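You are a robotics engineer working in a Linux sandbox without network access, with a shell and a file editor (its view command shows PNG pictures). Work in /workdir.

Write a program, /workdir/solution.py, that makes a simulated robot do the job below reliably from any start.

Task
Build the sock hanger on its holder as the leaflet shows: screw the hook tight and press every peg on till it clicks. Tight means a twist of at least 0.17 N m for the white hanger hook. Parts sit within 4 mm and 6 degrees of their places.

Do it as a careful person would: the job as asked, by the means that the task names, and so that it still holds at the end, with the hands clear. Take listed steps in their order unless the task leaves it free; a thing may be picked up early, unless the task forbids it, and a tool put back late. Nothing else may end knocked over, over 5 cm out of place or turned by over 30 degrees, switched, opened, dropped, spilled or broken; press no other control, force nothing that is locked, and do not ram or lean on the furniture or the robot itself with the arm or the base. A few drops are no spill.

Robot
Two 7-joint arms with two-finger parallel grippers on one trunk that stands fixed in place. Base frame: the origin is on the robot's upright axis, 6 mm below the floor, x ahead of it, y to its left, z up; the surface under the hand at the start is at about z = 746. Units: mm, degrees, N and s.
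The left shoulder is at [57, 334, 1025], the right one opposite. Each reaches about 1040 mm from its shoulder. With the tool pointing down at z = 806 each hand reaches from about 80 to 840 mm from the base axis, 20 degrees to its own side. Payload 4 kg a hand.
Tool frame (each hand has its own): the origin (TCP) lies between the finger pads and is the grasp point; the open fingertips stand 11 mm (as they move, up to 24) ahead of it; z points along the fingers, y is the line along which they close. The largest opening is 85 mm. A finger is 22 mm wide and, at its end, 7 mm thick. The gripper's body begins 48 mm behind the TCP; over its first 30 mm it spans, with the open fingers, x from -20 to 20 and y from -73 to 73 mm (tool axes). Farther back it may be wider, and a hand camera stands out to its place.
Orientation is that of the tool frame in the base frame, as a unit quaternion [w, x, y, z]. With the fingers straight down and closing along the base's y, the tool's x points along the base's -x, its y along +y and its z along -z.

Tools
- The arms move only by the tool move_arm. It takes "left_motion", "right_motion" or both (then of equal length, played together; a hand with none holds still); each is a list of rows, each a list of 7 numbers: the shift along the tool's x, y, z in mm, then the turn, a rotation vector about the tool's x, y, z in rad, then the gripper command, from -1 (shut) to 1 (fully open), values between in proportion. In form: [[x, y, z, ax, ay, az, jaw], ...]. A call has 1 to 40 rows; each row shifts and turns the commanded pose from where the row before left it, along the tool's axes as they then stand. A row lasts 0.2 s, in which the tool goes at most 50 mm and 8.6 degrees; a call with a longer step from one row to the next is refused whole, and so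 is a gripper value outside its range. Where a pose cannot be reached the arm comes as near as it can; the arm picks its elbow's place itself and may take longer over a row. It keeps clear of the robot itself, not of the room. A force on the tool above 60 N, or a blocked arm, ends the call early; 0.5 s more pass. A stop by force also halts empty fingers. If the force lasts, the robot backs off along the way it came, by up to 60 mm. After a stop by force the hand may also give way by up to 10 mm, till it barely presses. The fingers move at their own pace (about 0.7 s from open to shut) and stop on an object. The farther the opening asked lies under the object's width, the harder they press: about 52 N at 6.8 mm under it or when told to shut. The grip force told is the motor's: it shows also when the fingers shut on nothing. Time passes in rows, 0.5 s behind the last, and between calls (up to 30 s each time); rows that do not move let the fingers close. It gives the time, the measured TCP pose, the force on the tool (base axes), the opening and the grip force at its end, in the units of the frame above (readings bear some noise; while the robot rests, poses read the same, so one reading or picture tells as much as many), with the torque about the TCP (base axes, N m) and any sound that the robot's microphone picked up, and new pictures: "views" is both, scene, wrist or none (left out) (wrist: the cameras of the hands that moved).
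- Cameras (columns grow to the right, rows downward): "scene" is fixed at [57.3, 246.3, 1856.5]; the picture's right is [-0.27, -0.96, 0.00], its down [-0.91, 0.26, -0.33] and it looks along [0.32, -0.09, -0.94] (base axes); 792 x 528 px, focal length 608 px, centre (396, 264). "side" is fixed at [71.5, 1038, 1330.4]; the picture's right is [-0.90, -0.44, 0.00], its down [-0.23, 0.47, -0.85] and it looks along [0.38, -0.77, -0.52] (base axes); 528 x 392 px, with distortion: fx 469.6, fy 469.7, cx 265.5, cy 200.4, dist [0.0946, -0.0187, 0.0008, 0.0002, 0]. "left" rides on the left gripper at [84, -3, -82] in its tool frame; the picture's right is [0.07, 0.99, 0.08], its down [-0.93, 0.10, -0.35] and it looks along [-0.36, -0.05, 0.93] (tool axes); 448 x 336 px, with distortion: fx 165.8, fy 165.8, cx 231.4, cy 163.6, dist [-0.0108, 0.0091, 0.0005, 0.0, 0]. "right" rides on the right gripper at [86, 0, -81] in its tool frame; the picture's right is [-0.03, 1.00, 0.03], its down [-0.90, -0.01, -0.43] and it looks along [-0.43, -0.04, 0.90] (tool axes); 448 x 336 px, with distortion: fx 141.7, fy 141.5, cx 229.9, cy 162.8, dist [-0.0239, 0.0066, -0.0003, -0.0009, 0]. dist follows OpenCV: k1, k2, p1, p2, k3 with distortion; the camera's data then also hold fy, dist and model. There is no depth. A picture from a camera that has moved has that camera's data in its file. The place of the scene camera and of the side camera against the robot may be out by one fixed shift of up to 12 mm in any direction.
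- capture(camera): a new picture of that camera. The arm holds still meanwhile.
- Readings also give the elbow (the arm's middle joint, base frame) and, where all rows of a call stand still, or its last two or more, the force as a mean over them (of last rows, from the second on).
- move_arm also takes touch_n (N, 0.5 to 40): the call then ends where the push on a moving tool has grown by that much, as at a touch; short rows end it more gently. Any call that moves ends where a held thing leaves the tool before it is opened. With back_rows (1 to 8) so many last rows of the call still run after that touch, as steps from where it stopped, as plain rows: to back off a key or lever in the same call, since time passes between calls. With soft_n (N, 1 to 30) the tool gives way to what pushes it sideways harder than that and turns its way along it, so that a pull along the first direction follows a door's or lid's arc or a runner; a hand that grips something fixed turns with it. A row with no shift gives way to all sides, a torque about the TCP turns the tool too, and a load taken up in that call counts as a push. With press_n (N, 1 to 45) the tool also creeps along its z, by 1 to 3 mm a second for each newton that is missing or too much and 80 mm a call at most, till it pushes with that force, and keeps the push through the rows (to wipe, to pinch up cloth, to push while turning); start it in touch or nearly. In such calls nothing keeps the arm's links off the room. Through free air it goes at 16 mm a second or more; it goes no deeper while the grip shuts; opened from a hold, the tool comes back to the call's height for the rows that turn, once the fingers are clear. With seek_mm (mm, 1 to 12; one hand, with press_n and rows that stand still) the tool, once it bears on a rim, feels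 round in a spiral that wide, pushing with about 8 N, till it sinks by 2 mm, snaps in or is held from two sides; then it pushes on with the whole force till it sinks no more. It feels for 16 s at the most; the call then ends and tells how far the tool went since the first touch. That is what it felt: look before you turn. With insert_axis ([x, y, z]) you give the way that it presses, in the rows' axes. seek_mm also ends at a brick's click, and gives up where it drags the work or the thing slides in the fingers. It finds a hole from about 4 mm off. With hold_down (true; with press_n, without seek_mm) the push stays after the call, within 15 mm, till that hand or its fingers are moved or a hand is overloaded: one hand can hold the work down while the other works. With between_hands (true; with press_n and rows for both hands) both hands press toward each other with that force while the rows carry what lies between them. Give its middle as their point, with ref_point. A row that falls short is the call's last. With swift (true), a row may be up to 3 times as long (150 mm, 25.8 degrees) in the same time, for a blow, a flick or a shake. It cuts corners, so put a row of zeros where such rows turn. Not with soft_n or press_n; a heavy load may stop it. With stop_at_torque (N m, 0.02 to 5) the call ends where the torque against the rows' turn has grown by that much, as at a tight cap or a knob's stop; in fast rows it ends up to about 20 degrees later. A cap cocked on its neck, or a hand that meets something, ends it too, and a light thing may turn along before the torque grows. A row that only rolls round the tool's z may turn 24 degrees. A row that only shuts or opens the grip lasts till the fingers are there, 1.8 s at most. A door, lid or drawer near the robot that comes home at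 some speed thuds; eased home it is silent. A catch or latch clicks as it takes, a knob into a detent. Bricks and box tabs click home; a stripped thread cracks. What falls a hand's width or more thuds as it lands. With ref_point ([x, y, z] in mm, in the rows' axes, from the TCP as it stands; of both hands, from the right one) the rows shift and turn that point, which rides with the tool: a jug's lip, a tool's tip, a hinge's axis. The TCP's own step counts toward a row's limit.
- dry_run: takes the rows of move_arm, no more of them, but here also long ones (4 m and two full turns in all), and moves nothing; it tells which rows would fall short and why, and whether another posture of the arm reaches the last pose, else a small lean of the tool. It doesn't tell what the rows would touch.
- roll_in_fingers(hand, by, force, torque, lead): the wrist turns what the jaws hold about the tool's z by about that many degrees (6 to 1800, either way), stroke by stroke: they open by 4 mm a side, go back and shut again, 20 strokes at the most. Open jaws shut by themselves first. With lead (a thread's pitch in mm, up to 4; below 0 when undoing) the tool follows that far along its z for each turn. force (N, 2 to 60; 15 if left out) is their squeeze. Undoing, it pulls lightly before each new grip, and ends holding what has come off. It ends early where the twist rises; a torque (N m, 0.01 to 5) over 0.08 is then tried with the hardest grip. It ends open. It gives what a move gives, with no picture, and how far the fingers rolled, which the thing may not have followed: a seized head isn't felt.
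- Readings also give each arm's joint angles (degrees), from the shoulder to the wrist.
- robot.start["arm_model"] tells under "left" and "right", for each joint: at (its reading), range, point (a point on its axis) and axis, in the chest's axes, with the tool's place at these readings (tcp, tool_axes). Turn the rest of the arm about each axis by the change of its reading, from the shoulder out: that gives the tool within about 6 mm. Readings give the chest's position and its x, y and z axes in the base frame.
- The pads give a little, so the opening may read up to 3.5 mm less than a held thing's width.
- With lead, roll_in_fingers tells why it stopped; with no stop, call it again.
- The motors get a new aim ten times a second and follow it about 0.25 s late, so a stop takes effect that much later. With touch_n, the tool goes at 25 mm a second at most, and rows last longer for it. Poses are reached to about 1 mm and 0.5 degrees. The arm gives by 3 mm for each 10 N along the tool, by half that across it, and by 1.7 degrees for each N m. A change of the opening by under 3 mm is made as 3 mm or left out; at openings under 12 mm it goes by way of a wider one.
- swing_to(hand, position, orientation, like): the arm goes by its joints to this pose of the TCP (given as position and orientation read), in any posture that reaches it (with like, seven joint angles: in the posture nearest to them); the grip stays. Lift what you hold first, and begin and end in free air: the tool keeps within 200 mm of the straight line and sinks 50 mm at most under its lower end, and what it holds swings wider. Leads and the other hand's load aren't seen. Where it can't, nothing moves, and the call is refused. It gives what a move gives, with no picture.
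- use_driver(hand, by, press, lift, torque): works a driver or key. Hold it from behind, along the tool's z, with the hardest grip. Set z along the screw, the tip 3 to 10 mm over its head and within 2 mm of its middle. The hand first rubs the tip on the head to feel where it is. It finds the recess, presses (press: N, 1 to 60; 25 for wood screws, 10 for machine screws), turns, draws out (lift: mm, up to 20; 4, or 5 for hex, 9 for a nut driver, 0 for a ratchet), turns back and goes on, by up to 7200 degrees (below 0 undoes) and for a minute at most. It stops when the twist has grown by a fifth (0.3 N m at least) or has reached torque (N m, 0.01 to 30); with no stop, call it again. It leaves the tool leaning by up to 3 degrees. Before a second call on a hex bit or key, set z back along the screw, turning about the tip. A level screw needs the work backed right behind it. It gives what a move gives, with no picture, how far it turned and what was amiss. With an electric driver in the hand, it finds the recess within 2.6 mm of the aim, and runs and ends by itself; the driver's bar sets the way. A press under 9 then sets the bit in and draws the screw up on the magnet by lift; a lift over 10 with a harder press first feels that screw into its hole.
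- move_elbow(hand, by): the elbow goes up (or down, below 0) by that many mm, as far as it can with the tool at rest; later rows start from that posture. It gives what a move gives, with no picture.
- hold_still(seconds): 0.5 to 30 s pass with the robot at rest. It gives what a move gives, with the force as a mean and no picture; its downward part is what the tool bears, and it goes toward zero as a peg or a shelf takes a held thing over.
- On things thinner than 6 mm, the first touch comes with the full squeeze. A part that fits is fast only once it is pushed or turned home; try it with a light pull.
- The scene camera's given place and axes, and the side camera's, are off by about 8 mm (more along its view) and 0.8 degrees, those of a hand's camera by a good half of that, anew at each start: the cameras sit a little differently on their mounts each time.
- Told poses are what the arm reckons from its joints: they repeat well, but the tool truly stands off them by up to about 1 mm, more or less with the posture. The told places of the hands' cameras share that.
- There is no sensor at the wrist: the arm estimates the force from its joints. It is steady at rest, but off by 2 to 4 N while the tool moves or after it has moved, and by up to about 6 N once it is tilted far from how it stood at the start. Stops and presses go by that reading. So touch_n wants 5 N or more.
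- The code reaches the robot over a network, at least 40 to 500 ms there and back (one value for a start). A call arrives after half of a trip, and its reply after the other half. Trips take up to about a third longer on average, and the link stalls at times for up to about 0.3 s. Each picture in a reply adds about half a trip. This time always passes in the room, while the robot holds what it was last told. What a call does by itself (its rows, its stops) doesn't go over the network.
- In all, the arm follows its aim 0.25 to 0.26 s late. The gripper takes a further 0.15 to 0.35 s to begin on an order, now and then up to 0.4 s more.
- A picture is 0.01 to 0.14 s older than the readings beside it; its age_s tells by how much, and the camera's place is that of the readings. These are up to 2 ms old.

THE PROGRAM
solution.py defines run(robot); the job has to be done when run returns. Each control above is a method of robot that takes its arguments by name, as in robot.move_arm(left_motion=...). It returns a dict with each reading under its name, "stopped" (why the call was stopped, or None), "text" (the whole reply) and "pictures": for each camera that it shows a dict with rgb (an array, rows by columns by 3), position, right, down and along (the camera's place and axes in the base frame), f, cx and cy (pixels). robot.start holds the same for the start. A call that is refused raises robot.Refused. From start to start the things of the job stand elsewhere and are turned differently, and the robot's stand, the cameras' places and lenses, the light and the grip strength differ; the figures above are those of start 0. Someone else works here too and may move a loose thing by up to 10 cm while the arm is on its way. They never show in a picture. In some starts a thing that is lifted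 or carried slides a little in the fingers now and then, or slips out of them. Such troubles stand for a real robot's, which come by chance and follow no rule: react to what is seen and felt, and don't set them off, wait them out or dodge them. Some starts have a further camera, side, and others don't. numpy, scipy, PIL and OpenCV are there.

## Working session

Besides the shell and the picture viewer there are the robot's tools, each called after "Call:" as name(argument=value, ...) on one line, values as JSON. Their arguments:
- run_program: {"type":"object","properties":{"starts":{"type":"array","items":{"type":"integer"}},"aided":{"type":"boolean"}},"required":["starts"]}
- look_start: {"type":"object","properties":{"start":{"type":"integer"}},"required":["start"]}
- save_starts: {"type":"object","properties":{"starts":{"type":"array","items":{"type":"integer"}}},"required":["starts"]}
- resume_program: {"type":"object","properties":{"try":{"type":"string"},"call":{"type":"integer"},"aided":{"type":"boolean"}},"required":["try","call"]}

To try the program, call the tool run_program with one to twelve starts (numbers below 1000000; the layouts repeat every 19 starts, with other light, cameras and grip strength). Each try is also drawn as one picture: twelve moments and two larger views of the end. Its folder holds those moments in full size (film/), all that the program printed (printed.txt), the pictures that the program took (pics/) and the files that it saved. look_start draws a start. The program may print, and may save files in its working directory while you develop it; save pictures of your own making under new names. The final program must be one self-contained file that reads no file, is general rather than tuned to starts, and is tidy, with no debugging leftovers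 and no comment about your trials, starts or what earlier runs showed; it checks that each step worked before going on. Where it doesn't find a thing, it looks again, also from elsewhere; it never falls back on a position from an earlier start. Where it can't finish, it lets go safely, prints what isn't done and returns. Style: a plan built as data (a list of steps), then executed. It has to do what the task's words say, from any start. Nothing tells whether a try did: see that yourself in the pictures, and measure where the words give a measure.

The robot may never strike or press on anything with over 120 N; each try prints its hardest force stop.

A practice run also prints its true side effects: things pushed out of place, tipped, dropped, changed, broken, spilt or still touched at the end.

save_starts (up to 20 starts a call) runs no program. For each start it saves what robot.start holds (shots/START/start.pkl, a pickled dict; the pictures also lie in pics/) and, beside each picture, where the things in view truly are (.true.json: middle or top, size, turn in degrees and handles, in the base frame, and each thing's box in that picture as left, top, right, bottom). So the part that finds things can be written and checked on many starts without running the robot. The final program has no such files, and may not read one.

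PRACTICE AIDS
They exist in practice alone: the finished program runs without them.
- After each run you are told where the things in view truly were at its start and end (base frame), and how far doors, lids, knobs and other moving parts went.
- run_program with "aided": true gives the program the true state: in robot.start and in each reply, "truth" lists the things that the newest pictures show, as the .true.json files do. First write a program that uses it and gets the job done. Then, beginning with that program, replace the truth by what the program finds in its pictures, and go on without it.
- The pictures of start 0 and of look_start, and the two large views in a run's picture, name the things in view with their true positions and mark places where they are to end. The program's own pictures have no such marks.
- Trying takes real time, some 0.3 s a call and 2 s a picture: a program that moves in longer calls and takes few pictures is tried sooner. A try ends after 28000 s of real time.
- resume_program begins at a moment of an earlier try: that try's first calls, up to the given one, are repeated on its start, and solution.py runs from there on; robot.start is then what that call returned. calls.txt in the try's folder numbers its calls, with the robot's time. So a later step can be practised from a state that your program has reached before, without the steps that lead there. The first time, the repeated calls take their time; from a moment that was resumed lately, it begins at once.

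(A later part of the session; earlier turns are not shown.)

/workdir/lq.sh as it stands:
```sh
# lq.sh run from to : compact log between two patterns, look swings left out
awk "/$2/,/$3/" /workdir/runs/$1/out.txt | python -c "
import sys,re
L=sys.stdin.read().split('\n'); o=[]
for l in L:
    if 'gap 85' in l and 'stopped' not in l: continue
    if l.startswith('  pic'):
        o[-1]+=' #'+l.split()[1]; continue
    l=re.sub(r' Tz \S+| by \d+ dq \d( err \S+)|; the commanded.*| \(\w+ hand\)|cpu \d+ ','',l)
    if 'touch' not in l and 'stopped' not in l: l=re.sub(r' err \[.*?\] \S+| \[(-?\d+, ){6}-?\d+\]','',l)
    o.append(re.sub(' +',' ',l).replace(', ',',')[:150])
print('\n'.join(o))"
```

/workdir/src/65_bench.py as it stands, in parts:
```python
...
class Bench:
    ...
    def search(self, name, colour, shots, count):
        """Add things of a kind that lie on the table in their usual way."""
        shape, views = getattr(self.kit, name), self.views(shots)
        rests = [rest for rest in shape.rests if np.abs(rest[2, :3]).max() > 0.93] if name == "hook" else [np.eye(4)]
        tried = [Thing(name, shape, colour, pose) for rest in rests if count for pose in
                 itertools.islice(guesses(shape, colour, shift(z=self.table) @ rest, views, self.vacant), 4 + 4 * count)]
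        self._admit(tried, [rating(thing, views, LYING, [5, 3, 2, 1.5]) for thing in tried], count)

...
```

Call:
run_program(starts=[81,94,89,95,96,97,98,99,100,101,102,104], aided=true)

```text
start 81: the program ran to its end; ended at 1875 s after 797 calls; force stops 0; side effects: none; picture: runs/035_start81/film.png
truly, at the start (base frame, mm): teal hanger arm middle [352.0, 130.0, 747.0], turned -12.0 degrees; teal hanger arm middle [421.0, 81.0, 747.0], turned 6.0 degrees; teal hanger arm middle [429.0, 249.0, 747.0], turned 79.0 degrees; teal hanger arm middle [365.0, 246.0, 747.0], turned 76.0 degrees; teal hanger arm middle [527.0, 98.0, 747.0], turned 60.0 degrees; teal hanger arm middle [469.0, 222.0, 747.0], turned -92.0 degrees; white hanger hook middle [534.0, 289.0, 768.0], turned -56.0 degrees; yellow sock peg middle [456.0, -374.0, 783.0], turned -87.0 degrees; yellow sock peg middle [341.0, -340.0, 783.0], turned -96.0 degrees; yellow sock peg middle [454.0, -324.0, 783.0], turned -87.0 degrees; yellow sock peg middle [336.0, -390.0, 783.0], turned -96.0 degrees; yellow sock peg middle [409.0, -427.0, 783.0], turned -87.0 degrees; yellow sock peg middle [331.0, -440.0, 783.0], turned -96.0 degrees; pink sock peg middle [403.0, -327.0, 783.0], turned -87.0 degrees; pink sock peg middle [286.0, -385.0, 783.0], turned -96.0 degrees; pink sock peg middle [406.0, -377.0, 783.0], turned -87.0 degrees
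truly, at the end (base frame, mm): teal hanger arm middle [494.0, -125.0, 837.0], turned -35.0 degrees; teal hanger arm middle [421.0, -160.0, 837.0], turned -94.0 degrees; teal hanger arm middle [437.0, 2.0, 837.0], turned 84.0 degrees; teal hanger arm middle [502.0, -45.0, 837.0], turned 25.0 degrees; teal hanger arm middle [362.0, -32.0, 837.0], turned 145.0 degrees; teal hanger arm middle [354.0, -112.0, 837.0], turned -156.0 degrees; white hanger hook middle [428.0, -79.0, 900.0], turned -29.0 degrees; yellow sock peg middle [356.0, -22.0, 811.0], turned 146.0 degrees; yellow sock peg middle [416.0, -170.0, 811.0], turned -94.0 degrees; yellow sock peg middle [442.0, 12.0, 811.0], turned 84.0 degrees; yellow sock peg middle [501.0, -136.0, 811.0], turned -34.0 degrees; yellow sock peg middle [343.0, -113.0, 811.0], turned -156.0 degrees; yellow sock peg middle [514.0, -45.0, 811.0], turned 25.0 degrees; pink sock peg middle [303.0, -131.0, 811.0], turned -155.0 degrees; pink sock peg middle [412.0, -213.0, 811.0], turned -96.0 degrees; pink sock peg middle [554.0, -27.0, 811.0], turned 25.0 degrees
Could not press on outer peg 1 yet: the right hand was stopped: stopped (right hand): the held thing left the tool; the commanded
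The hanger is built.

start 94: the program ran to its end; ended at 2036 s after 896 calls; force stops 0; side effects: none; picture: runs/035_start94/film.png
truly, at the start (base frame, mm): teal hanger arm middle [414.0, 113.0, 742.0], turned -6.0 degrees; teal hanger arm middle [405.0, 210.0, 742.0], turned 8.0 degrees; teal hanger arm middle [386.0, 331.0, 742.0], turned 82.0 degrees; teal hanger arm middle [554.0, 210.0, 742.0], turned -104.0 degrees; teal hanger arm middle [365.0, -139.0, 742.0], turned -30.0 degrees; teal hanger arm middle [653.0, 128.0, 742.0], turned -74.0 degrees; white hanger hook middle [572.0, -229.0, 763.0], turned 79.0 degrees; pink sock peg middle [390.0, -361.0, 778.0], turned -75.0 degrees; pink sock peg middle [363.0, -261.0, 778.0], turned -75.0 degrees; pink sock peg middle [340.0, -375.0, 778.0], turned -75.0 degrees; pink sock peg middle [481.0, 448.0, 778.0], turned 7.0 degrees; pink sock peg middle [313.0, -274.0, 778.0], turned -75.0 degrees; pink sock peg middle [533.0, 454.0, 778.0], turned 7.0 degrees; yellow sock peg middle [436.0, 390.0, 778.0], turned 7.0 degrees; yellow sock peg middle [430.0, 442.0, 778.0], turned 7.0 degrees; yellow sock peg middle [377.0, -311.0, 778.0], turned -75.0 degrees
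truly, at the end (base frame, mm): teal hanger arm middle [486.0, 51.0, 834.0], turned 85.0 degrees; teal hanger arm middle [549.0, -79.0, 834.0], turned -33.0 degrees; teal hanger arm middle [409.0, 14.0, 834.0], turned 146.0 degrees; teal hanger arm middle [404.0, -70.0, 834.0], turned -154.0 degrees; teal hanger arm middle [554.0, 5.0, 834.0], turned 27.0 degrees; teal hanger arm middle [473.0, -117.0, 834.0], turned -94.0 degrees; white hanger hook middle [479.0, -33.0, 900.0], turned -120.0 degrees; pink sock peg middle [403.0, 24.0, 807.0], turned 146.0 degrees; pink sock peg middle [492.0, 61.0, 807.0], turned 83.0 degrees; pink sock peg middle [566.0, 6.0, 807.0], turned 27.0 degrees; pink sock peg middle [392.0, -70.0, 807.0], turned -153.0 degrees; pink sock peg middle [468.0, -127.0, 807.0], turned -94.0 degrees; pink sock peg middle [556.0, -89.0, 807.0], turned -33.0 degrees; yellow sock peg middle [594.0, -113.0, 807.0], turned -33.0 degrees; yellow sock peg middle [351.0, -90.0, 807.0], turned -154.0 degrees; yellow sock peg middle [606.0, 26.0, 807.0], turned 28.0 degrees
Could not fit arm 1 yet: the arm or a thing near it is not where it was seen
Could not press on outer peg 5 yet: the left hand was stopped: stopped in row 1 (left hand): the held thing left the tool; the com
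Could not press on outer peg 5 yet: the left hand was stopped: stopped in row 7 (left hand): the held thing left the tool; the com
The hanger is built.

start 89: the program ran to its end; ended at 1651 s after 827 calls; force stops 0; side effects: none; picture: runs/035_start89/film.png
truly, at the start (base frame, mm): teal hanger arm middle [489.0, 55.0, 757.0], turned -21.0 degrees; teal hanger arm middle [505.0, 115.0, 757.0], turned 3.0 degrees; teal hanger arm middle [495.0, 206.0, 757.0], turned -17.0 degrees; teal hanger arm middle [725.0, 90.0, 757.0], turned -33.0 degrees; teal hanger arm middle [597.0, 188.0, 757.0], turned 88.0 degrees; teal hanger arm middle [864.0, 238.0, 757.0], turned -7.0 degrees; white hanger hook middle [665.0, -377.0, 777.0], turned -108.0 degrees; pink sock peg middle [609.0, -385.0, 792.0], turned -74.0 degrees; pink sock peg middle [586.0, -289.0, 792.0], turned -74.0 degrees; pink sock peg middle [471.0, 368.0, 792.0], turned -117.0 degrees; pink sock peg middle [561.0, -397.0, 792.0], turned -74.0 degrees; pink sock peg middle [536.0, 393.0, 792.0], turned -114.0 degrees; pink sock peg middle [516.0, 348.0, 792.0], turned -114.0 degrees; yellow sock peg middle [538.0, -301.0, 792.0], turned -76.0 degrees; yellow sock peg middle [451.0, 323.0, 792.0], turned -116.0 degrees; yellow sock peg middle [491.0, 413.0, 792.0], turned -116.0 degrees
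truly, at the end (base frame, mm): teal hanger arm middle [581.0, -148.0, 844.0], turned -143.0 degrees; teal hanger arm middle [655.0, -180.0, 844.0], turned -82.0 degrees; teal hanger arm middle [636.0, -22.0, 844.0], turned 96.0 degrees; teal hanger arm middle [571.0, -70.0, 844.0], turned 157.0 degrees; teal hanger arm middle [708.0, -54.0, 844.0], turned 36.0 degrees; teal hanger arm middle [717.0, -132.0, 844.0], turned -23.0 degrees; white hanger hook middle [644.0, -101.0, 907.0], turned -119.0 degrees; pink sock peg middle [651.0, -191.0, 819.0], turned -84.0 degrees; pink sock peg middle [570.0, -151.0, 819.0], turned -143.0 degrees; pink sock peg middle [563.0, -62.0, 819.0], turned 157.0 degrees; pink sock peg middle [725.0, -140.0, 819.0], turned -23.0 degrees; pink sock peg middle [719.0, -51.0, 819.0], turned 37.0 degrees; pink sock peg middle [640.0, -11.0, 819.0], turned 94.0 degrees; yellow sock peg middle [536.0, -177.0, 819.0], turned -144.0 degrees; yellow sock peg middle [524.0, -46.0, 819.0], turned 156.0 degrees; yellow sock peg middle [754.0, -26.0, 819.0], turned 35.0 degrees
Could not fit arm 1 yet: the arm or a thing near it is not where it was seen
The hanger is built.

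start 95: the program ran to its end; ended at 1820 s after 786 calls; force stops 0; side effects: none; picture: runs/035_start95/film.png
truly, at the start (base frame, mm): teal hanger arm middle [283.0, 176.0, 757.0], turned -99.0 degrees; teal hanger arm middle [337.0, 344.0, 757.0], turned 180.0 degrees; teal hanger arm middle [392.0, 396.0, 757.0], turned 3.0 degrees; teal hanger arm middle [648.0, 334.0, 757.0], turned 7.0 degrees; teal hanger arm middle [611.0, 246.0, 757.0], turned -25.0 degrees; teal hanger arm middle [609.0, 445.0, 757.0], turned 62.0 degrees; white hanger hook middle [329.0, 588.0, 778.0], turned 58.0 degrees; yellow sock peg middle [653.0, -97.0, 794.0], turned -119.0 degrees; yellow sock peg middle [399.0, -66.0, 794.0], turned -101.0 degrees; yellow sock peg middle [337.0, -108.0, 794.0], turned -101.0 degrees; yellow sock peg middle [379.0, -170.0, 794.0], turned -101.0 degrees; yellow sock peg middle [628.0, -144.0, 794.0], turned -119.0 degrees; yellow sock peg middle [347.0, -56.0, 794.0], turned -101.0 degrees; pink sock peg middle [607.0, -72.0, 794.0], turned -119.0 degrees; pink sock peg middle [389.0, -118.0, 794.0], turned -101.0 degrees; pink sock peg middle [581.0, -119.0, 794.0], turned -119.0 degrees
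truly, at the end (base frame, mm): teal hanger arm middle [379.0, 118.0, 851.0], turned -152.0 degrees; teal hanger arm middle [382.0, 204.0, 851.0], turned 148.0 degrees; teal hanger arm middle [527.0, 114.0, 851.0], turned -31.0 degrees; teal hanger arm middle [530.0, 199.0, 851.0], turned 28.0 degrees; teal hanger arm middle [452.0, 73.0, 851.0], turned -91.0 degrees; teal hanger arm middle [458.0, 245.0, 851.0], turned 87.0 degrees; white hanger hook middle [454.0, 159.0, 918.0], turned -87.0 degrees; yellow sock peg middle [447.0, 62.0, 824.0], turned -90.0 degrees; yellow sock peg middle [464.0, 256.0, 824.0], turned 89.0 degrees; yellow sock peg middle [542.0, 200.0, 824.0], turned 29.0 degrees; yellow sock peg middle [366.0, 117.0, 824.0], turned -151.0 degrees; yellow sock peg middle [534.0, 104.0, 824.0], turned -30.0 degrees; yellow sock peg middle [374.0, 214.0, 824.0], turned 150.0 degrees; pink sock peg middle [583.0, 221.0, 824.0], turned 31.0 degrees; pink sock peg middle [335.0, 238.0, 824.0], turned 148.0 degrees; pink sock peg middle [326.0, 96.0, 824.0], turned -152.0 degrees
Could not fit arm 3 yet: the arm or a thing near it is not where it was seen
Could not fit arm 3 yet: the arm or a thing near it is not where it was seen
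The hanger is built.

start 96: the program ran to its end; ended at 1403 s after 570 calls; force stops 0; side effects: none; picture: runs/035_start96/film.png
truly, at the start (base frame, mm): teal hanger arm middle [552.0, 155.0, 761.0], turned 10.0 degrees; teal hanger arm middle [485.0, 271.0, 761.0], turned 25.0 degrees; teal hanger arm middle [709.0, 191.0, 761.0], turned -4.0 degrees; teal hanger arm middle [469.0, -156.0, 761.0], turned -52.0 degrees; teal hanger arm middle [434.0, 351.0, 761.0], turned 96.0 degrees; teal hanger arm middle [502.0, 502.0, 761.0], turned 145.0 degrees; white hanger hook middle [703.0, -226.0, 781.0], turned -95.0 degrees; pink sock peg middle [756.0, 352.0, 797.0], turned -97.0 degrees; pink sock peg middle [794.0, 244.0, 797.0], turned -97.0 degrees; pink sock peg middle [750.0, 301.0, 797.0], turned -97.0 degrees; pink sock peg middle [536.0, -371.0, 797.0], turned -90.0 degrees; pink sock peg middle [743.0, 250.0, 797.0], turned -97.0 degrees; pink sock peg middle [534.0, -269.0, 797.0], turned -90.0 degrees; yellow sock peg middle [483.0, -270.0, 797.0], turned -89.0 degrees; yellow sock peg middle [807.0, 345.0, 797.0], turned -96.0 degrees; yellow sock peg middle [484.0, -321.0, 797.0], turned -89.0 degrees
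truly, at the end (base frame, mm): teal hanger arm middle [685.0, -47.0, 851.0], turned -29.0 degrees; teal hanger arm middle [684.0, 36.0, 851.0], turned 31.0 degrees; teal hanger arm middle [613.0, 76.0, 851.0], turned 90.0 degrees; teal hanger arm middle [616.0, -90.0, 851.0], turned -88.0 degrees; teal hanger arm middle [542.0, 33.0, 851.0], turned 151.0 degrees; teal hanger arm middle [543.0, -49.0, 851.0], turned -150.0 degrees; white hanger hook middle [614.0, -7.0, 916.0], turned 101.0 degrees; pink sock peg middle [535.0, 42.0, 825.0], turned 150.0 degrees; pink sock peg middle [611.0, -101.0, 825.0], turned -89.0 degrees; pink sock peg middle [531.0, -50.0, 825.0], turned -151.0 degrees; pink sock peg middle [692.0, -57.0, 825.0], turned -30.0 degrees; pink sock peg middle [618.0, 87.0, 825.0], turned 90.0 degrees; pink sock peg middle [696.0, 37.0, 825.0], turned 30.0 degrees; yellow sock peg middle [734.0, 60.0, 825.0], turned 34.0 degrees; yellow sock peg middle [496.0, 64.0, 825.0], turned 152.0 degrees; yellow sock peg middle [612.0, -145.0, 825.0], turned -88.0 degrees
The hanger is built.

start 97: the program ran to its end; ended at 1372 s after 536 calls; force stops 0; side effects: none; picture: runs/035_start97/film.png
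truly, at the start (base frame, mm): teal hanger arm middle [346.0, 400.0, 749.0], turned 84.0 degrees; teal hanger arm middle [406.0, 327.0, 749.0], turned -94.0 degrees; teal hanger arm middle [372.0, 187.0, 749.0], turned 177.0 degrees; teal hanger arm middle [276.0, -18.0, 749.0], turned -100.0 degrees; teal hanger arm middle [523.0, 203.0, 749.0], turned -25.0 degrees; teal hanger arm middle [573.0, 314.0, 749.0], turned -33.0 degrees; white hanger hook middle [544.0, 406.0, 769.0], turned -12.0 degrees; yellow sock peg middle [305.0, -215.0, 785.0], turned -98.0 degrees; yellow sock peg middle [432.0, -135.0, 785.0], turned -60.0 degrees; yellow sock peg middle [481.0, -223.0, 785.0], turned -60.0 degrees; yellow sock peg middle [351.0, -270.0, 785.0], turned -96.0 degrees; yellow sock peg middle [476.0, -110.0, 785.0], turned -60.0 degrees; yellow sock peg middle [300.0, -266.0, 785.0], turned -96.0 degrees; pink sock peg middle [295.0, -316.0, 785.0], turned -97.0 degrees; pink sock peg middle [356.0, -220.0, 785.0], turned -97.0 degrees; pink sock peg middle [525.0, -199.0, 785.0], turned -61.0 degrees
truly, at the end (base frame, mm): teal hanger arm middle [507.0, 73.0, 839.0], turned 25.0 degrees; teal hanger arm middle [500.0, -8.0, 839.0], turned -35.0 degrees; teal hanger arm middle [366.0, 86.0, 839.0], turned 145.0 degrees; teal hanger arm middle [427.0, -42.0, 839.0], turned -94.0 degrees; teal hanger arm middle [358.0, 5.0, 839.0], turned -156.0 degrees; teal hanger arm middle [438.0, 121.0, 839.0], turned 86.0 degrees; white hanger hook middle [432.0, 39.0, 903.0], turned -136.0 degrees; yellow sock peg middle [421.0, -53.0, 813.0], turned -94.0 degrees; yellow sock peg middle [444.0, 131.0, 813.0], turned 86.0 degrees; yellow sock peg middle [360.0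, 96.0, 813.0], turned 145.0 degrees; yellow sock peg middle [518.0, 74.0, 813.0], turned 25.0 degrees; yellow sock peg middle [346.0, 5.0, 813.0], turned -154.0 degrees; yellow sock peg middle [506.0, -18.0, 813.0], turned -34.0 degrees; pink sock peg middle [418.0, -96.0, 813.0], turned -93.0 degrees; pink sock peg middle [306.0, -13.0, 813.0], turned -155.0 degrees; pink sock peg middle [558.0, 92.0, 813.0], turned 25.0 degrees
The hanger is built.

start 98: the program ran to its end; ended at 1590 s after 692 calls; force stops 0; side effects: none; picture: runs/035_start98/film.png
truly, at the start (base frame, mm): teal hanger arm middle [311.0, 13.0, 749.0], turned -64.0 degrees; teal hanger arm middle [396.0, 347.0, 749.0], turned 71.0 degrees; teal hanger arm middle [262.0, 401.0, 749.0], turned 133.0 degrees; teal hanger arm middle [516.0, 259.0, 749.0], turned -45.0 degrees; teal hanger arm middle [605.0, 331.0, 749.0], turned 97.0 degrees; teal hanger arm middle [555.0, 489.0, 749.0], turned -24.0 degrees; white hanger hook middle [574.0, -42.0, 769.0], turned 83.0 degrees; pink sock peg middle [318.0, 644.0, 784.0], turned -139.0 degrees; pink sock peg middle [313.0, 573.0, 784.0], turned -139.0 degrees; pink sock peg middle [280.0, 611.0, 784.0], turned -139.0 degrees; pink sock peg middle [337.0, -203.0, 784.0], turned -60.0 degrees; pink sock peg middle [243.0, 578.0, 784.0], turned -139.0 degrees; pink sock peg middle [311.0, -160.0, 784.0], turned -60.0 degrees; yellow sock peg middle [351.0, 606.0, 784.0], turned -138.0 degrees; yellow sock peg middle [328.0, -92.0, 784.0], turned -59.0 degrees; yellow sock peg middle [286.0, -117.0, 784.0], turned -59.0 degrees
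truly, at the end (base frame, mm): teal hanger arm middle [474.0, 93.0, 837.0], turned -28.0 degrees; teal hanger arm middle [472.0, 173.0, 837.0], turned 31.0 degrees; teal hanger arm middle [332.0, 171.0, 837.0], turned 151.0 degrees; teal hanger arm middle [404.0, 52.0, 837.0], turned -89.0 degrees; teal hanger arm middle [403.0, 212.0, 837.0], turned 89.0 degrees; teal hanger arm middle [334.0, 91.0, 837.0], turned -149.0 degrees; white hanger hook middle [403.0, 132.0, 900.0], turned -76.0 degrees; pink sock peg middle [325.0, 179.0, 812.0], turned 152.0 degrees; pink sock peg middle [408.0, 223.0, 812.0], turned 90.0 degrees; pink sock peg middle [483.0, 175.0, 812.0], turned 32.0 degrees; pink sock peg middle [323.0, 89.0, 812.0], turned -150.0 degrees; pink sock peg middle [400.0, 41.0, 812.0], turned -89.0 degrees; pink sock peg middle [481.0, 84.0, 812.0], turned -29.0 degrees; yellow sock peg middle [408.0, 266.0, 811.0], turned 92.0 degrees; yellow sock peg middle [521.0, 197.0, 811.0], turned 32.0 degrees; yellow sock peg middle [286.0, 67.0, 811.0], turned -149.0 degrees
Could not press on inner peg 1 yet: the left hand was stopped: stopped (left hand): the held thing left the tool; the commanded po
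The hanger is built.

start 99: the program ran to its end; ended at 1792 s after 777 calls; force stops 0; side effects: none; picture: runs/035_start99/film.png
truly, at the start (base frame, mm): teal hanger arm middle [400.0, 376.0, 747.0], turned -167.0 degrees; teal hanger arm middle [294.0, 281.0, 747.0], turned -112.0 degrees; teal hanger arm middle [400.0, 474.0, 747.0], turned 9.0 degrees; teal hanger arm middle [519.0, 343.0, 747.0], turned -8.0 degrees; teal hanger arm middle [548.0, 437.0, 747.0], turned 2.0 degrees; teal hanger arm middle [316.0, 610.0, 747.0], turned 83.0 degrees; white hanger hook middle [456.0, 598.0, 769.0], turned 36.0 degrees; yellow sock peg middle [624.0, -120.0, 785.0], turned -98.0 degrees; yellow sock peg middle [382.0, -88.0, 785.0], turned -83.0 degrees; yellow sock peg middle [617.0, -173.0, 785.0], turned -98.0 degrees; yellow sock peg middle [396.0, -194.0, 785.0], turned -83.0 degrees; yellow sock peg middle [342.0, -201.0, 785.0], turned -83.0 degrees; yellow sock peg middle [564.0, -167.0, 785.0], turned -98.0 degrees; pink sock peg middle [577.0, -60.0, 785.0], turned -97.0 degrees; pink sock peg middle [329.0, -95.0, 785.0], turned -82.0 degrees; pink sock peg middle [630.0, -67.0, 785.0], turned -97.0 degrees
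truly, at the end (base frame, mm): teal hanger arm middle [432.0, 251.0, 842.0], turned 91.0 degrees; teal hanger arm middle [358.0, 205.0, 842.0], turned 153.0 degrees; teal hanger arm middle [361.0, 120.0, 842.0], turned -149.0 degrees; teal hanger arm middle [438.0, 79.0, 842.0], turned -87.0 degrees; teal hanger arm middle [511.0, 125.0, 842.0], turned -27.0 degrees; teal hanger arm middle [508.0, 210.0, 842.0], turned 31.0 degrees; white hanger hook middle [434.0, 165.0, 910.0], turned 179.0 degrees; yellow sock peg middle [434.0, 68.0, 815.0], turned -87.0 degrees; yellow sock peg middle [350.0, 215.0, 815.0], turned 154.0 degrees; yellow sock peg middle [518.0, 116.0, 815.0], turned -28.0 degrees; yellow sock peg middle [521.0, 211.0, 815.0], turned 32.0 degrees; yellow sock peg middle [349.0, 118.0, 815.0], turned -148.0 degrees; yellow sock peg middle [437.0, 263.0, 815.0], turned 92.0 degrees; pink sock peg middle [309.0, 236.0, 815.0], turned 152.0 degrees; pink sock peg middle [436.0, 309.0, 815.0], turned 92.0 degrees; pink sock peg middle [561.0, 235.0, 815.0], turned 32.0 degrees
The hanger is built.

start 100: the program ran to its end; ended at 1492 s after 548 calls; force stops 0; side effects: none; picture: runs/035_start100/film.png
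truly, at the start (base frame, mm): teal hanger arm middle [352.0, 130.0, 747.0], turned -12.0 degrees; teal hanger arm middle [421.0, 81.0, 747.0], turned 6.0 degrees; teal hanger arm middle [429.0, 249.0, 747.0], turned 79.0 degrees; teal hanger arm middle [365.0, 246.0, 747.0], turned 76.0 degrees; teal hanger arm middle [527.0, 98.0, 747.0], turned 60.0 degrees; teal hanger arm middle [469.0, 222.0, 747.0], turned -92.0 degrees; white hanger hook middle [534.0, 289.0, 768.0], turned -56.0 degrees; yellow sock peg middle [456.0, -374.0, 783.0], turned -87.0 degrees; yellow sock peg middle [341.0, -340.0, 783.0], turned -96.0 degrees; yellow sock peg middle [454.0, -324.0, 783.0], turned -87.0 degrees; yellow sock peg middle [336.0, -390.0, 783.0], turned -96.0 degrees; yellow sock peg middle [409.0, -427.0, 783.0], turned -87.0 degrees; yellow sock peg middle [331.0, -440.0, 783.0], turned -96.0 degrees; pink sock peg middle [403.0, -327.0, 783.0], turned -87.0 degrees; pink sock peg middle [286.0, -385.0, 783.0], turned -96.0 degrees; pink sock peg middle [406.0, -377.0, 783.0], turned -87.0 degrees
truly, at the end (base frame, mm): teal hanger arm middle [494.0, -126.0, 837.0], turned -35.0 degrees; teal hanger arm middle [420.0, -160.0, 837.0], turned -96.0 degrees; teal hanger arm middle [502.0, -45.0, 837.0], turned 24.0 degrees; teal hanger arm middle [436.0, 1.0, 837.0], turned 84.0 degrees; teal hanger arm middle [361.0, -32.0, 837.0], turned 144.0 degrees; teal hanger arm middle [354.0, -113.0, 837.0], turned -155.0 degrees; white hanger hook middle [428.0, -79.0, 900.0], turned -28.0 degrees; yellow sock peg middle [355.0, -22.0, 811.0], turned 146.0 degrees; yellow sock peg middle [414.0, -170.0, 811.0], turned -96.0 degrees; yellow sock peg middle [442.0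, 12.0, 811.0], turned 85.0 degrees; yellow sock peg middle [501.0, -136.0, 811.0], turned -35.0 degrees; yellow sock peg middle [342.0, -114.0, 811.0], turned -154.0 degrees; yellow sock peg middle [513.0, -45.0, 811.0], turned 25.0 degrees; pink sock peg middle [303.0, -132.0, 811.0], turned -156.0 degrees; pink sock peg middle [410.0, -214.0, 811.0], turned -95.0 degrees; pink sock peg middle [553.0, -27.0, 811.0], turned 24.0 degrees
The hanger is built.

start 101: the program ran to its end; ended at 1868 s after 752 calls; force stops 0; side effects: none; picture: runs/035_start101/film.png
truly, at the start (base frame, mm): teal hanger arm middle [494.0, 195.0, 755.0], turned -34.0 degrees; teal hanger arm middle [345.0, 189.0, 755.0], turned -16.0 degrees; teal hanger arm middle [370.0, 283.0, 755.0], turned -13.0 degrees; teal hanger arm middle [529.0, 434.0, 755.0], turned 83.0 degrees; teal hanger arm middle [640.0, -43.0, 755.0], turned -106.0 degrees; teal hanger arm middle [288.0, 70.0, 755.0], turned 97.0 degrees; white hanger hook middle [414.0, 416.0, 776.0], turned -152.0 degrees; yellow sock peg middle [508.0, -167.0, 792.0], turned -121.0 degrees; yellow sock peg middle [378.0, -244.0, 792.0], turned -88.0 degrees; yellow sock peg middle [328.0, -298.0, 792.0], turned -88.0 degrees; yellow sock peg middle [379.0, -296.0, 792.0], turned -88.0 degrees; yellow sock peg middle [452.0, -254.0, 792.0], turned -121.0 degrees; yellow sock peg middle [381.0, -348.0, 792.0], turned -88.0 degrees; pink sock peg middle [496.0, -283.0, 792.0], turned -123.0 degrees; pink sock peg middle [552.0, -195.0, 792.0], turned -123.0 degrees; pink sock peg middle [480.0, -211.0, 792.0], turned -123.0 degrees
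truly, at the end (base frame, mm): teal hanger arm middle [434.0, -77.0, 847.0], turned -90.0 degrees; teal hanger arm middle [436.0, 91.0, 847.0], turned 89.0 degrees; teal hanger arm middle [362.0, -34.0, 847.0], turned -150.0 degrees; teal hanger arm middle [507.0, 48.0, 847.0], turned 30.0 degrees; teal hanger arm middle [507.0, -35.0, 847.0], turned -30.0 degrees; teal hanger arm middle [362.0, 49.0, 847.0], turned 150.0 degrees; white hanger hook middle [435.0, 7.0, 913.0], turned -97.0 degrees; yellow sock peg middle [429.0, -88.0, 821.0], turned -90.0 degrees; yellow sock peg middle [442.0, 101.0, 821.0], turned 88.0 degrees; yellow sock peg middle [514.0, -44.0, 821.0], turned -30.0 degrees; yellow sock peg middle [355.0, 58.0, 821.0], turned 151.0 degrees; yellow sock peg middle [519.0, 50.0, 821.0], turned 31.0 degrees; yellow sock peg middle [350.0, -36.0, 821.0], turned -149.0 degrees; pink sock peg middle [558.0, 72.0, 821.0], turned 30.0 degrees; pink sock peg middle [311.0, -58.0, 821.0], turned -151.0 degrees; pink sock peg middle [316.0, 80.0, 821.0], turned 151.0 degrees
The hanger is built.

start 102: the program ran to its end; ended at 1292 s after 580 calls; force stops 0; side effects: none; picture: runs/035_start102/film.png
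truly, at the start (base frame, mm): teal hanger arm middle [312.0, 390.0, 750.0], turned -171.0 degrees; teal hanger arm middle [257.0, 66.0, 750.0], turned -128.0 degrees; teal hanger arm middle [306.0, 330.0, 750.0], turned -8.0 degrees; teal hanger arm middle [579.0, -57.0, 750.0], turned -62.0 degrees; teal hanger arm middle [544.0, 183.0, 750.0], turned 156.0 degrees; teal hanger arm middle [483.0, 387.0, 750.0], turned 111.0 degrees; white hanger hook middle [358.0, 223.0, 771.0], turned -14.0 degrees; pink sock peg middle [365.0, -275.0, 786.0], turned -94.0 degrees; pink sock peg middle [492.0, -243.0, 786.0], turned -105.0 degrees; pink sock peg middle [370.0, -174.0, 786.0], turned -94.0 degrees; pink sock peg middle [554.0, -207.0, 786.0], turned -105.0 degrees; pink sock peg middle [541.0, -256.0, 786.0], turned -102.0 degrees; pink sock peg middle [319.0, -172.0, 786.0], turned -94.0 degrees; yellow sock peg middle [367.0, -225.0, 786.0], turned -93.0 degrees; yellow sock peg middle [567.0, -158.0, 786.0], turned -103.0 degrees; yellow sock peg middle [317.0, -222.0, 786.0], turned -93.0 degrees
truly, at the end (base frame, mm): teal hanger arm middle [345.0, 72.0, 840.0], turned 149.0 degrees; teal hanger arm middle [343.0, -10.0, 840.0], turned -151.0 degrees; teal hanger arm middle [414.0, -52.0, 840.0], turned -91.0 degrees; teal hanger arm middle [485.0, -13.0, 840.0], turned -31.0 degrees; teal hanger arm middle [417.0, 111.0, 840.0], turned 89.0 degrees; teal hanger arm middle [487.0, 69.0, 840.0], turned 29.0 degrees; white hanger hook middle [415.0, 30.0, 904.0], turned 140.0 degrees; pink sock peg middle [423.0, 122.0, 814.0], turned 89.0 degrees; pink sock peg middle [499.0, 70.0, 814.0], turned 30.0 degrees; pink sock peg middle [409.0, -63.0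, 814.0], turned -91.0 degrees; pink sock peg middle [492.0, -23.0, 814.0], turned -29.0 degrees; pink sock peg middle [338.0, 82.0, 814.0], turned 151.0 degrees; pink sock peg middle [332.0, -11.0, 814.0], turned -150.0 degrees; yellow sock peg middle [537.0, 91.0, 814.0], turned 30.0 degrees; yellow sock peg middle [294.0, -32.0, 814.0], turned -152.0 degrees; yellow sock peg middle [530.0, -45.0, 814.0], turned -30.0 degrees
The hanger is built.

start 104: the program ran to its end; ended at 1804 s after 755 calls; force stops 0; side effects: none; picture: runs/035_start104/film.png
truly, at the start (base frame, mm): teal hanger arm middle [387.0, 174.0, 746.0], turned -9.0 degrees; teal hanger arm middle [408.0, 397.0, 746.0], turned 152.0 degrees; teal hanger arm middle [249.0, 352.0, 746.0], turned 103.0 degrees; teal hanger arm middle [286.0, 98.0, 746.0], turned 175.0 degrees; teal hanger arm middle [559.0, -44.0, 746.0], turned -93.0 degrees; teal hanger arm middle [551.0, 135.0, 746.0], turned -115.0 degrees; white hanger hook middle [362.0, 270.0, 768.0], turned -14.0 degrees; pink sock peg middle [563.0, -231.0, 784.0], turned -128.0 degrees; pink sock peg middle [360.0, -373.0, 784.0], turned -58.0 degrees; pink sock peg middle [302.0, -283.0, 784.0], turned -58.0 degrees; pink sock peg middle [331.0, -328.0, 784.0], turned -58.0 degrees; pink sock peg middle [286.0, -356.0, 784.0], turned -58.0 degrees; pink sock peg middle [315.0, -401.0, 784.0], turned -58.0 degrees; yellow sock peg middle [257.0, -311.0, 784.0], turned -58.0 degrees; yellow sock peg middle [530.0, -273.0, 784.0], turned -128.0 degrees; yellow sock peg middle [497.0, -315.0, 784.0], turned -128.0 degrees
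truly, at the end (base frame, mm): teal hanger arm middle [481.0, -92.0, 841.0], turned -30.0 degrees; teal hanger arm middle [482.0, -7.0, 841.0], turned 28.0 degrees; teal hanger arm middle [408.0, 37.0, 841.0], turned 89.0 degrees; teal hanger arm middle [332.0, -6.0, 841.0], turned 150.0 degrees; teal hanger arm middle [332.0, -92.0, 841.0], turned -150.0 degrees; teal hanger arm middle [407.0, -135.0, 841.0], turned -89.0 degrees; white hanger hook middle [406.0, -49.0, 908.0], turned -66.0 degrees; pink sock peg middle [402.0, -146.0, 814.0], turned -89.0 degrees; pink sock peg middle [320.0, -94.0, 814.0], turned -149.0 degrees; pink sock peg middle [488.0, -102.0, 814.0], turned -30.0 degrees; pink sock peg middle [325.0, 4.0, 814.0], turned 149.0 degrees; pink sock peg middle [494.0, -6.0, 814.0], turned 28.0 degrees; pink sock peg middle [413.0, 49.0, 814.0], turned 88.0 degrees; yellow sock peg middle [414.0, 95.0, 814.0], turned 90.0 degrees; yellow sock peg middle [403.0, -192.0, 814.0], turned -88.0 degrees; yellow sock peg middle [535.0, 16.0, 814.0], turned 30.0 degrees
Could not fit arm 2 yet: the arm or a thing near it is not where it was seen
Could not press on outer peg 2 yet: no free way for the right hand
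The hanger is built.
```

```bash
cd /workdir; cat > tmp/m10.py <<'EOF'
import glob,re,sys
n=0
for d in sorted(glob.glob('/workdir/runs/'+sys.argv[1])):
    step='';seq=[];o=[];tw=[]
    for l in open(d+'/out.txt'):
        if l.startswith('STEP'): step=l
        if '> sight_load' in l: seq=[]
        if '> twist' in l: tw.append('/'.join(l.split()[2:4]))
        if 'touch_n=6' in l and 'move' in l: seq.append(round(eval(re.search(r'err (\[.*?\])',l)[1])[2]-5,1))
        if '> press' in l: seq.append('P')
        if '> lower' in l and 'peg' in step:
            n+=1
            if len(seq)>1 or 'False' in l: o.append(step[14]+step[24]+str(seq).replace(' ','').replace("'",'')+l.split()[2][0]+l.split()[5])
            seq=[]
    print(d[-8:],*o,'|',*tw[-5:])
print(n)
EOF
python tmp/m10.py '035*'; sh lq.sh 035_start104 'outer peg 2 0' 'outer peg 3' | head -70
```

```text
start100 i1[6.5,P]T0.9, | 36/-0.01 36/0.09 5/0.13 1/0.57 0/0.72
start101 i1[7.1,P]T1.4, | 1/0.20 1/0.24 1/0.19 1/0.38 0/0.43
start102 i1[6.6,P]T-0.1, i6[6.8,P]T1.4, | 1/0.27 1/0.29 1/0.29 0/0.45 -0/0.41
start104 i5[7.0,P]T1.4, i6[7.6,P]T1.2, o2[6.7,P]T1.1, | 2/0.15 2/0.18 2/0.14 2/0.45 0/0.39
_start81 i1[7.6,P]T1.2, o5[7.1,P]T1.4, | 1/0.23 1/0.24 1/0.25 1/0.50 0/0.40
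_start89 i2[6.4,P]T1.2, i5[6.8,P]T0.9, i6[5.3,P]T1.5, | 36/0.13 2/0.10 18/0.17 1/0.47 0/0.48
_start94 i2[6.6,P]T0.8, o1[5.6,P]T0.4, o5[P,1.7,P,P,-1.0]T-0.6, o6[5.9,P]T0.5, | 36/0.02 36/0.02 34/0.20 1/0.53 0/0.50
_start95 i1[8.4,1.6]T1.6, i2[7.3,P]T1.4, i3[7.8,P]T1.4, i4[9.0,1.3]T1.3, o1[6.0,P]T2.2, | 36/0.02 15/0.13 1/0.27 0/0.48 -0/0.42
_start96 i1[8.5,8.5,8.5,0.9]T0.9, i3[6.3,P]T0.6, i6[6.5,P]T1.3, | 36/0.00 35/0.02 23/0.16 1/0.60 0/0.53
_start97 o1[5.4,P]T1.6, o2[6.3,P]T1.5, | 2/0.01 32/0.12 2/0.09 13/0.39 0/0.43
_start98 i1[5.4,P]T1.8, i6[6.3,P]T0.7, o3[5.3,P]T0.4, | 25/0.08 7/0.36 0/0.29 1/0.35 0/0.54
_start99 i1[6.6,P]T0.8, i6[6.9,P]T1.5, | 9/0.01 36/0.01 35/0.21 1/0.69 -0/0.79
147
STEP press on outer peg 2 0 call 519
 > choose left at [257.5,-311.8,783.7] to [406.6,94.4,858.8] arm tilt 0 w 20
 1286 move l [491 -1 927] F[0.4,1.3,-2.2] gap 30.8 
Could not press on outer peg 2 yet: no free way for the right hand
 1288 move l [491 0 972] F[2.0,1.2,-1.4] gap 30.8 
 1291 move r [285 28 958] F[0.0,2.5,-0.9] gap 31.2 
STEP press on outer peg 2 1 call 522
 1292-1299 swing l [ 400 426 1146] gap 30.8  #79 #80 #81 #82
 > search_round [257.5,-311.8,783.7] [] peg true[0.1,-0.6,0.4] -1 t0 False
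 > choose right at [497.1,-315.2,784.1] to [530.6,23.4,858.8] arm tilt 0 w 20
 1355 move r [ 249 -402 912] F[-2.1,1.2,-1.3] gap 31.2 
 1355-1360 swing r [ 499 -316 883] gap 31.2  #83
 > confirm true[-0.2,-0.6,-0.1] 1 t0 [-0.4,0.1,-0.0,-0.0,0.1,-1.1] q0.81
 1363 move r [ 499 -317 838] err [-0.6,-0.4,0.4] 0.3 F[0.1,1.9,0.6] gap 31.2 touch_n=9 
 1365 move r [ 498 -317 838] F[0.1,1.9,-0.1] gap 20.4 
 1370 move r [ 498 -317 937] err [-0.7,-0.3,1.0] 0.0 F[-1.8,1.4,-1.7] gap 20.4 touch_n=10 
 1371 move r [ 498 -317 973] F[-0.2,1.5,0.2] gap 20.4 
 1371-1378 swing r [533 20 967] gap 20.4 
 1381 move r [535 16 891] F[-1.0,1.9,1.0] gap 20.4 
 1382 move r [533 20 881] F[-1.6,1.5,1.4] gap 20.4  #84
 > sight_load true[-0.5,0.2,-0.7] 2 t1 [0.3,-0.1,0.0,-0.1,1.0,-0.0] q0.65
 > sight skew -0.1 true[-0.7,0.0,-0.9] -0 t0 [0.4,-0.1,-0.2] q0.98
 1385 move r [534 20 862] err [0.4,0.6,11.7] 0.1 F[-1.2,2.3,0.4] gap 20.4 touch_n=6 stopped in row 8: the force on 
 1386 move r [534 21 872] F[-1.2,2.4,0.5] gap 20.4 
 1387 move r [534 21 870] F[-1.1,2.6,1.0] gap 20.4 
 1388 move r [534 21 868] F[-1.1,2.4,2.1] gap 20.4 
 > press ? TypeError('<lambda>() takes 4 positional arguments but 5 were given')
 1390 move r [534 20 869] F[-1.0,2.4,1.6] gap 20.4 
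 > lower True [0.8,0.1,1.1,0.1,-0.1,0.1]
 1391 move r [534 20 867] F[-1.5,2.1,4.2] gap 20.4 
 1392 move r [534 20 866] F[-1.9,2.5,5.8] gap 20.4 
 1393 move r [534 20 866] F[-1.4,1.7,8.4] gap 20.4 
 1394 move r [534 20 866] F[-2.1,1.9,11.2] gap 20.4 
 1395 move r [534 20 866] F[-1.6,1.9,13.5] gap 20.4 
 1396 move r [534 20 866] F[-2.4,1.3,16.4] gap 20.4 
 > press 16.0 False [1.3,0.9,11.1]
 1398 move r [536 22 879] F[-1.6,1.8,3.8] gap 20.4 
 > hold left at [286.2,29.4,814.2] to [283.3,24.6,858.8] arm tilt 0 w 0
 1400 move l [ 400 426 1146] F[0.5,0.6,0.1] gap 0.0 
 1400-1405 swing l [284 24 963] gap 0.0 
 1406 move l [283 25 928] F[0.4,0.6,0.0] gap 0.0  #85
 > sight skew -1.1 true[-0.3,0.6,-0.9] -0 t2 [0.3,0.1,-0.2] q1.00
 > check true[-46.1,0.4,-0.2] -1 t2 [0.3,0.1,-0.2] q1.00
 1409 move l [284 25 895] F[0.1,0.9,0.7] gap 0.0 
 1412 move l [284 25 876] err [-0.7,-0.7,6.2] 0.4 F[0.3,0.7,1.2] gap 0.0 touch_n=6 stopped in row 10: the force on 
 1413 move l [283 24 880] F[-1.3,1.0,4.9] gap 0.0 
 1414 move l [283 24 880] F[-0.8,1.1,8.8] gap 0.0 
 > press 10.0 False [1.2,-0.4,3.5]
 1415 move r [534 21 866] F[-1.3,1.9,4.1] gap 20.4 
 1416 move r [534 20 866] F[-2.0,1.3,6.8] gap 20.4 
 1417 move r [534 20 866] F[-1.5,2.1,9.4] gap 20.4 
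 1418 move r [534 20 866] F[-2.3,1.6,12.3] gap 20.4 
 1419 move r [534 20 866] F[-1.6,1.7,13.5] gap 20.4 
 1420 move r [534 20 866] F[-2.3,1.1,16.4] gap 20.4 
 1422 move r [534 20 866] F[-2.0,1.8,18.7] gap 20.4 
 1422 move r [534 20 866] F[-2.9,1.1,22.2] gap 20.4 
 1424 move r [534 20 866] F[-1.9,1.6,24.2] gap 20.4 
 1425 move r [534 20 866] F[-2.5,1.1,27.0] gap 20.4 
 1426 move r [534 20 865] F[-1.5,2.5,27.5] gap 20.4 
 1427 move r [534 21 865] F[-2.7,1.7,31.2] gap 20.4 
 1428 move r [534 20 864] F[-3.4,1.1,34.0] gap 20.4 heard: snap
 > press 48.0 True [4.1,3.8,23.4]
 1430 move r [538 24 889] F[-0.8,1.9,3.2] gap 20.4 
 1431 move l [285 24 885] F[-1.0,0.4,0.9] gap 0.0 
 1433 move l [284 25 927] F[-0.4,0.6,-1.5] gap 0.0 
 1435 move r [534 21 867] F[-0.6,1.7,1.2] gap 31.2 
 1437 move r [534 21 910] F[-0.5,1.9,-2.1] gap 31.2  #86
 > sight skew -0.1 true[0.6,0.5,-0.9] -0 t2 [0.5,-0.2,0.1] q1.00
 > check true[0.2,0.9,-0.2] 1 t2 [0.5,-0.2,0.1] q1.00
STEP press on outer peg 3 0 call 583
```

```bash
cd /workdir; cat > tmp/m11.py <<'EOF'
import glob,re,sys,collections
H=collections.defaultdict(collections.Counter)
for d in sorted(glob.glob('/workdir/runs/'+sys.argv[1])):
    step='';w='';last=None;sl=''
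    for l in open(d+'/out.txt'):
        if l.startswith('STEP'):
            if last and 'peg' in step:
                m=re.search(r'true(\[.*?\]) (\S+) t(\d+)',last)
                if m and abs(eval(m[1])[0])<20:
                    H['w13' if w<15 else 'w20'][int(m[2])]+=1; H['tilt'][int(m[3])]+=1
                    if abs(int(m[2]))>=3 or int(m[3])>=3: print(d[-12:],step[14:26],w,last[8:45],'|',sl[13:80].strip())
            step=l;last=None
        if '> choose' in l and 'tilt' in l: w=int(l.split()[-1])
        if '> check' in l: last=l
        if '> sight_load' in l: sl=l
for k,v in H.items(): print(k,sorted(v.items()))
EOF
python tmp/m11.py '03[45]*'
```

```text
/034_start78 outer peg 5  19  true[0.2, 1.6, -0.2] 1 t3 [0.4, 0.1, | true[0.2, 0.6, 0.4] 0 t1 [0.3, -0.1, -0.0, -0.1, 1.4, -0.0] q0.93
/034_start81 inner peg 2  19  true[-8.4, 8.4, -1.7] 6 t6 [-0.5, 0. | true[-5.7, 1.1, -6.7] 0 t1 [0.1, -0.8, 0.0, 0.1, -0.3, -0.0] q0.57
035_start100 outer peg 5  19  true[-0.6, 1.5, 0.3] -1 t3 [0.1, 0.1 | true[-0.8, 0.2, 0.1] -1 t1 [-0.2, 0.5, -0.0, 0.0, 0.8, 0.0] q0.90
035_start101 outer peg 3  20  true[-1.1, 1.2, 0.2] 1 t3 [0.3, -0.5 | true[-0.4, -0.5, -0.1] 1 t1 [-0.3, -0.5, -0.0, 0.1, 1.0, 0.0] q0.9
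/035_start81 outer peg 3  19  true[-0.3, -0.4, -0.3] 1 t3 [0.4, 0. | true[0.1, -1.7, 0.6] 1 t1 [0.0, 0.1, -0.0, -0.1, 0.6, 0.0] q0.81
/035_start95 outer peg 2  20  true[1.2, 0.4, -0.1] 3 t1 [-0.2, -0. | true[-0.4, 0.5, 0.1] 2 t0 [-0.1, -0.5, 0.0, 0.0, 1.2, -0.0] q0.96
/035_start96 outer peg 3  19  true[0.4, 0.2, 0.2] 3 t2 [-0.3, 0.7, | true[0.1, -1.2, 1.0] 3 t1 [0.1, -0.0, 0.0, -0.0, 1.6, -0.0] q0.47
w20 [(-2, 4), (-1, 35), (0, 59), (1, 69), (2, 18), (3, 2), (6, 1)]
tilt [(0, 146), (1, 25), (2, 25), (3, 4), (6, 1)]
w13 [(-1, 7), (0, 1), (1, 4), (2, 1)]
```

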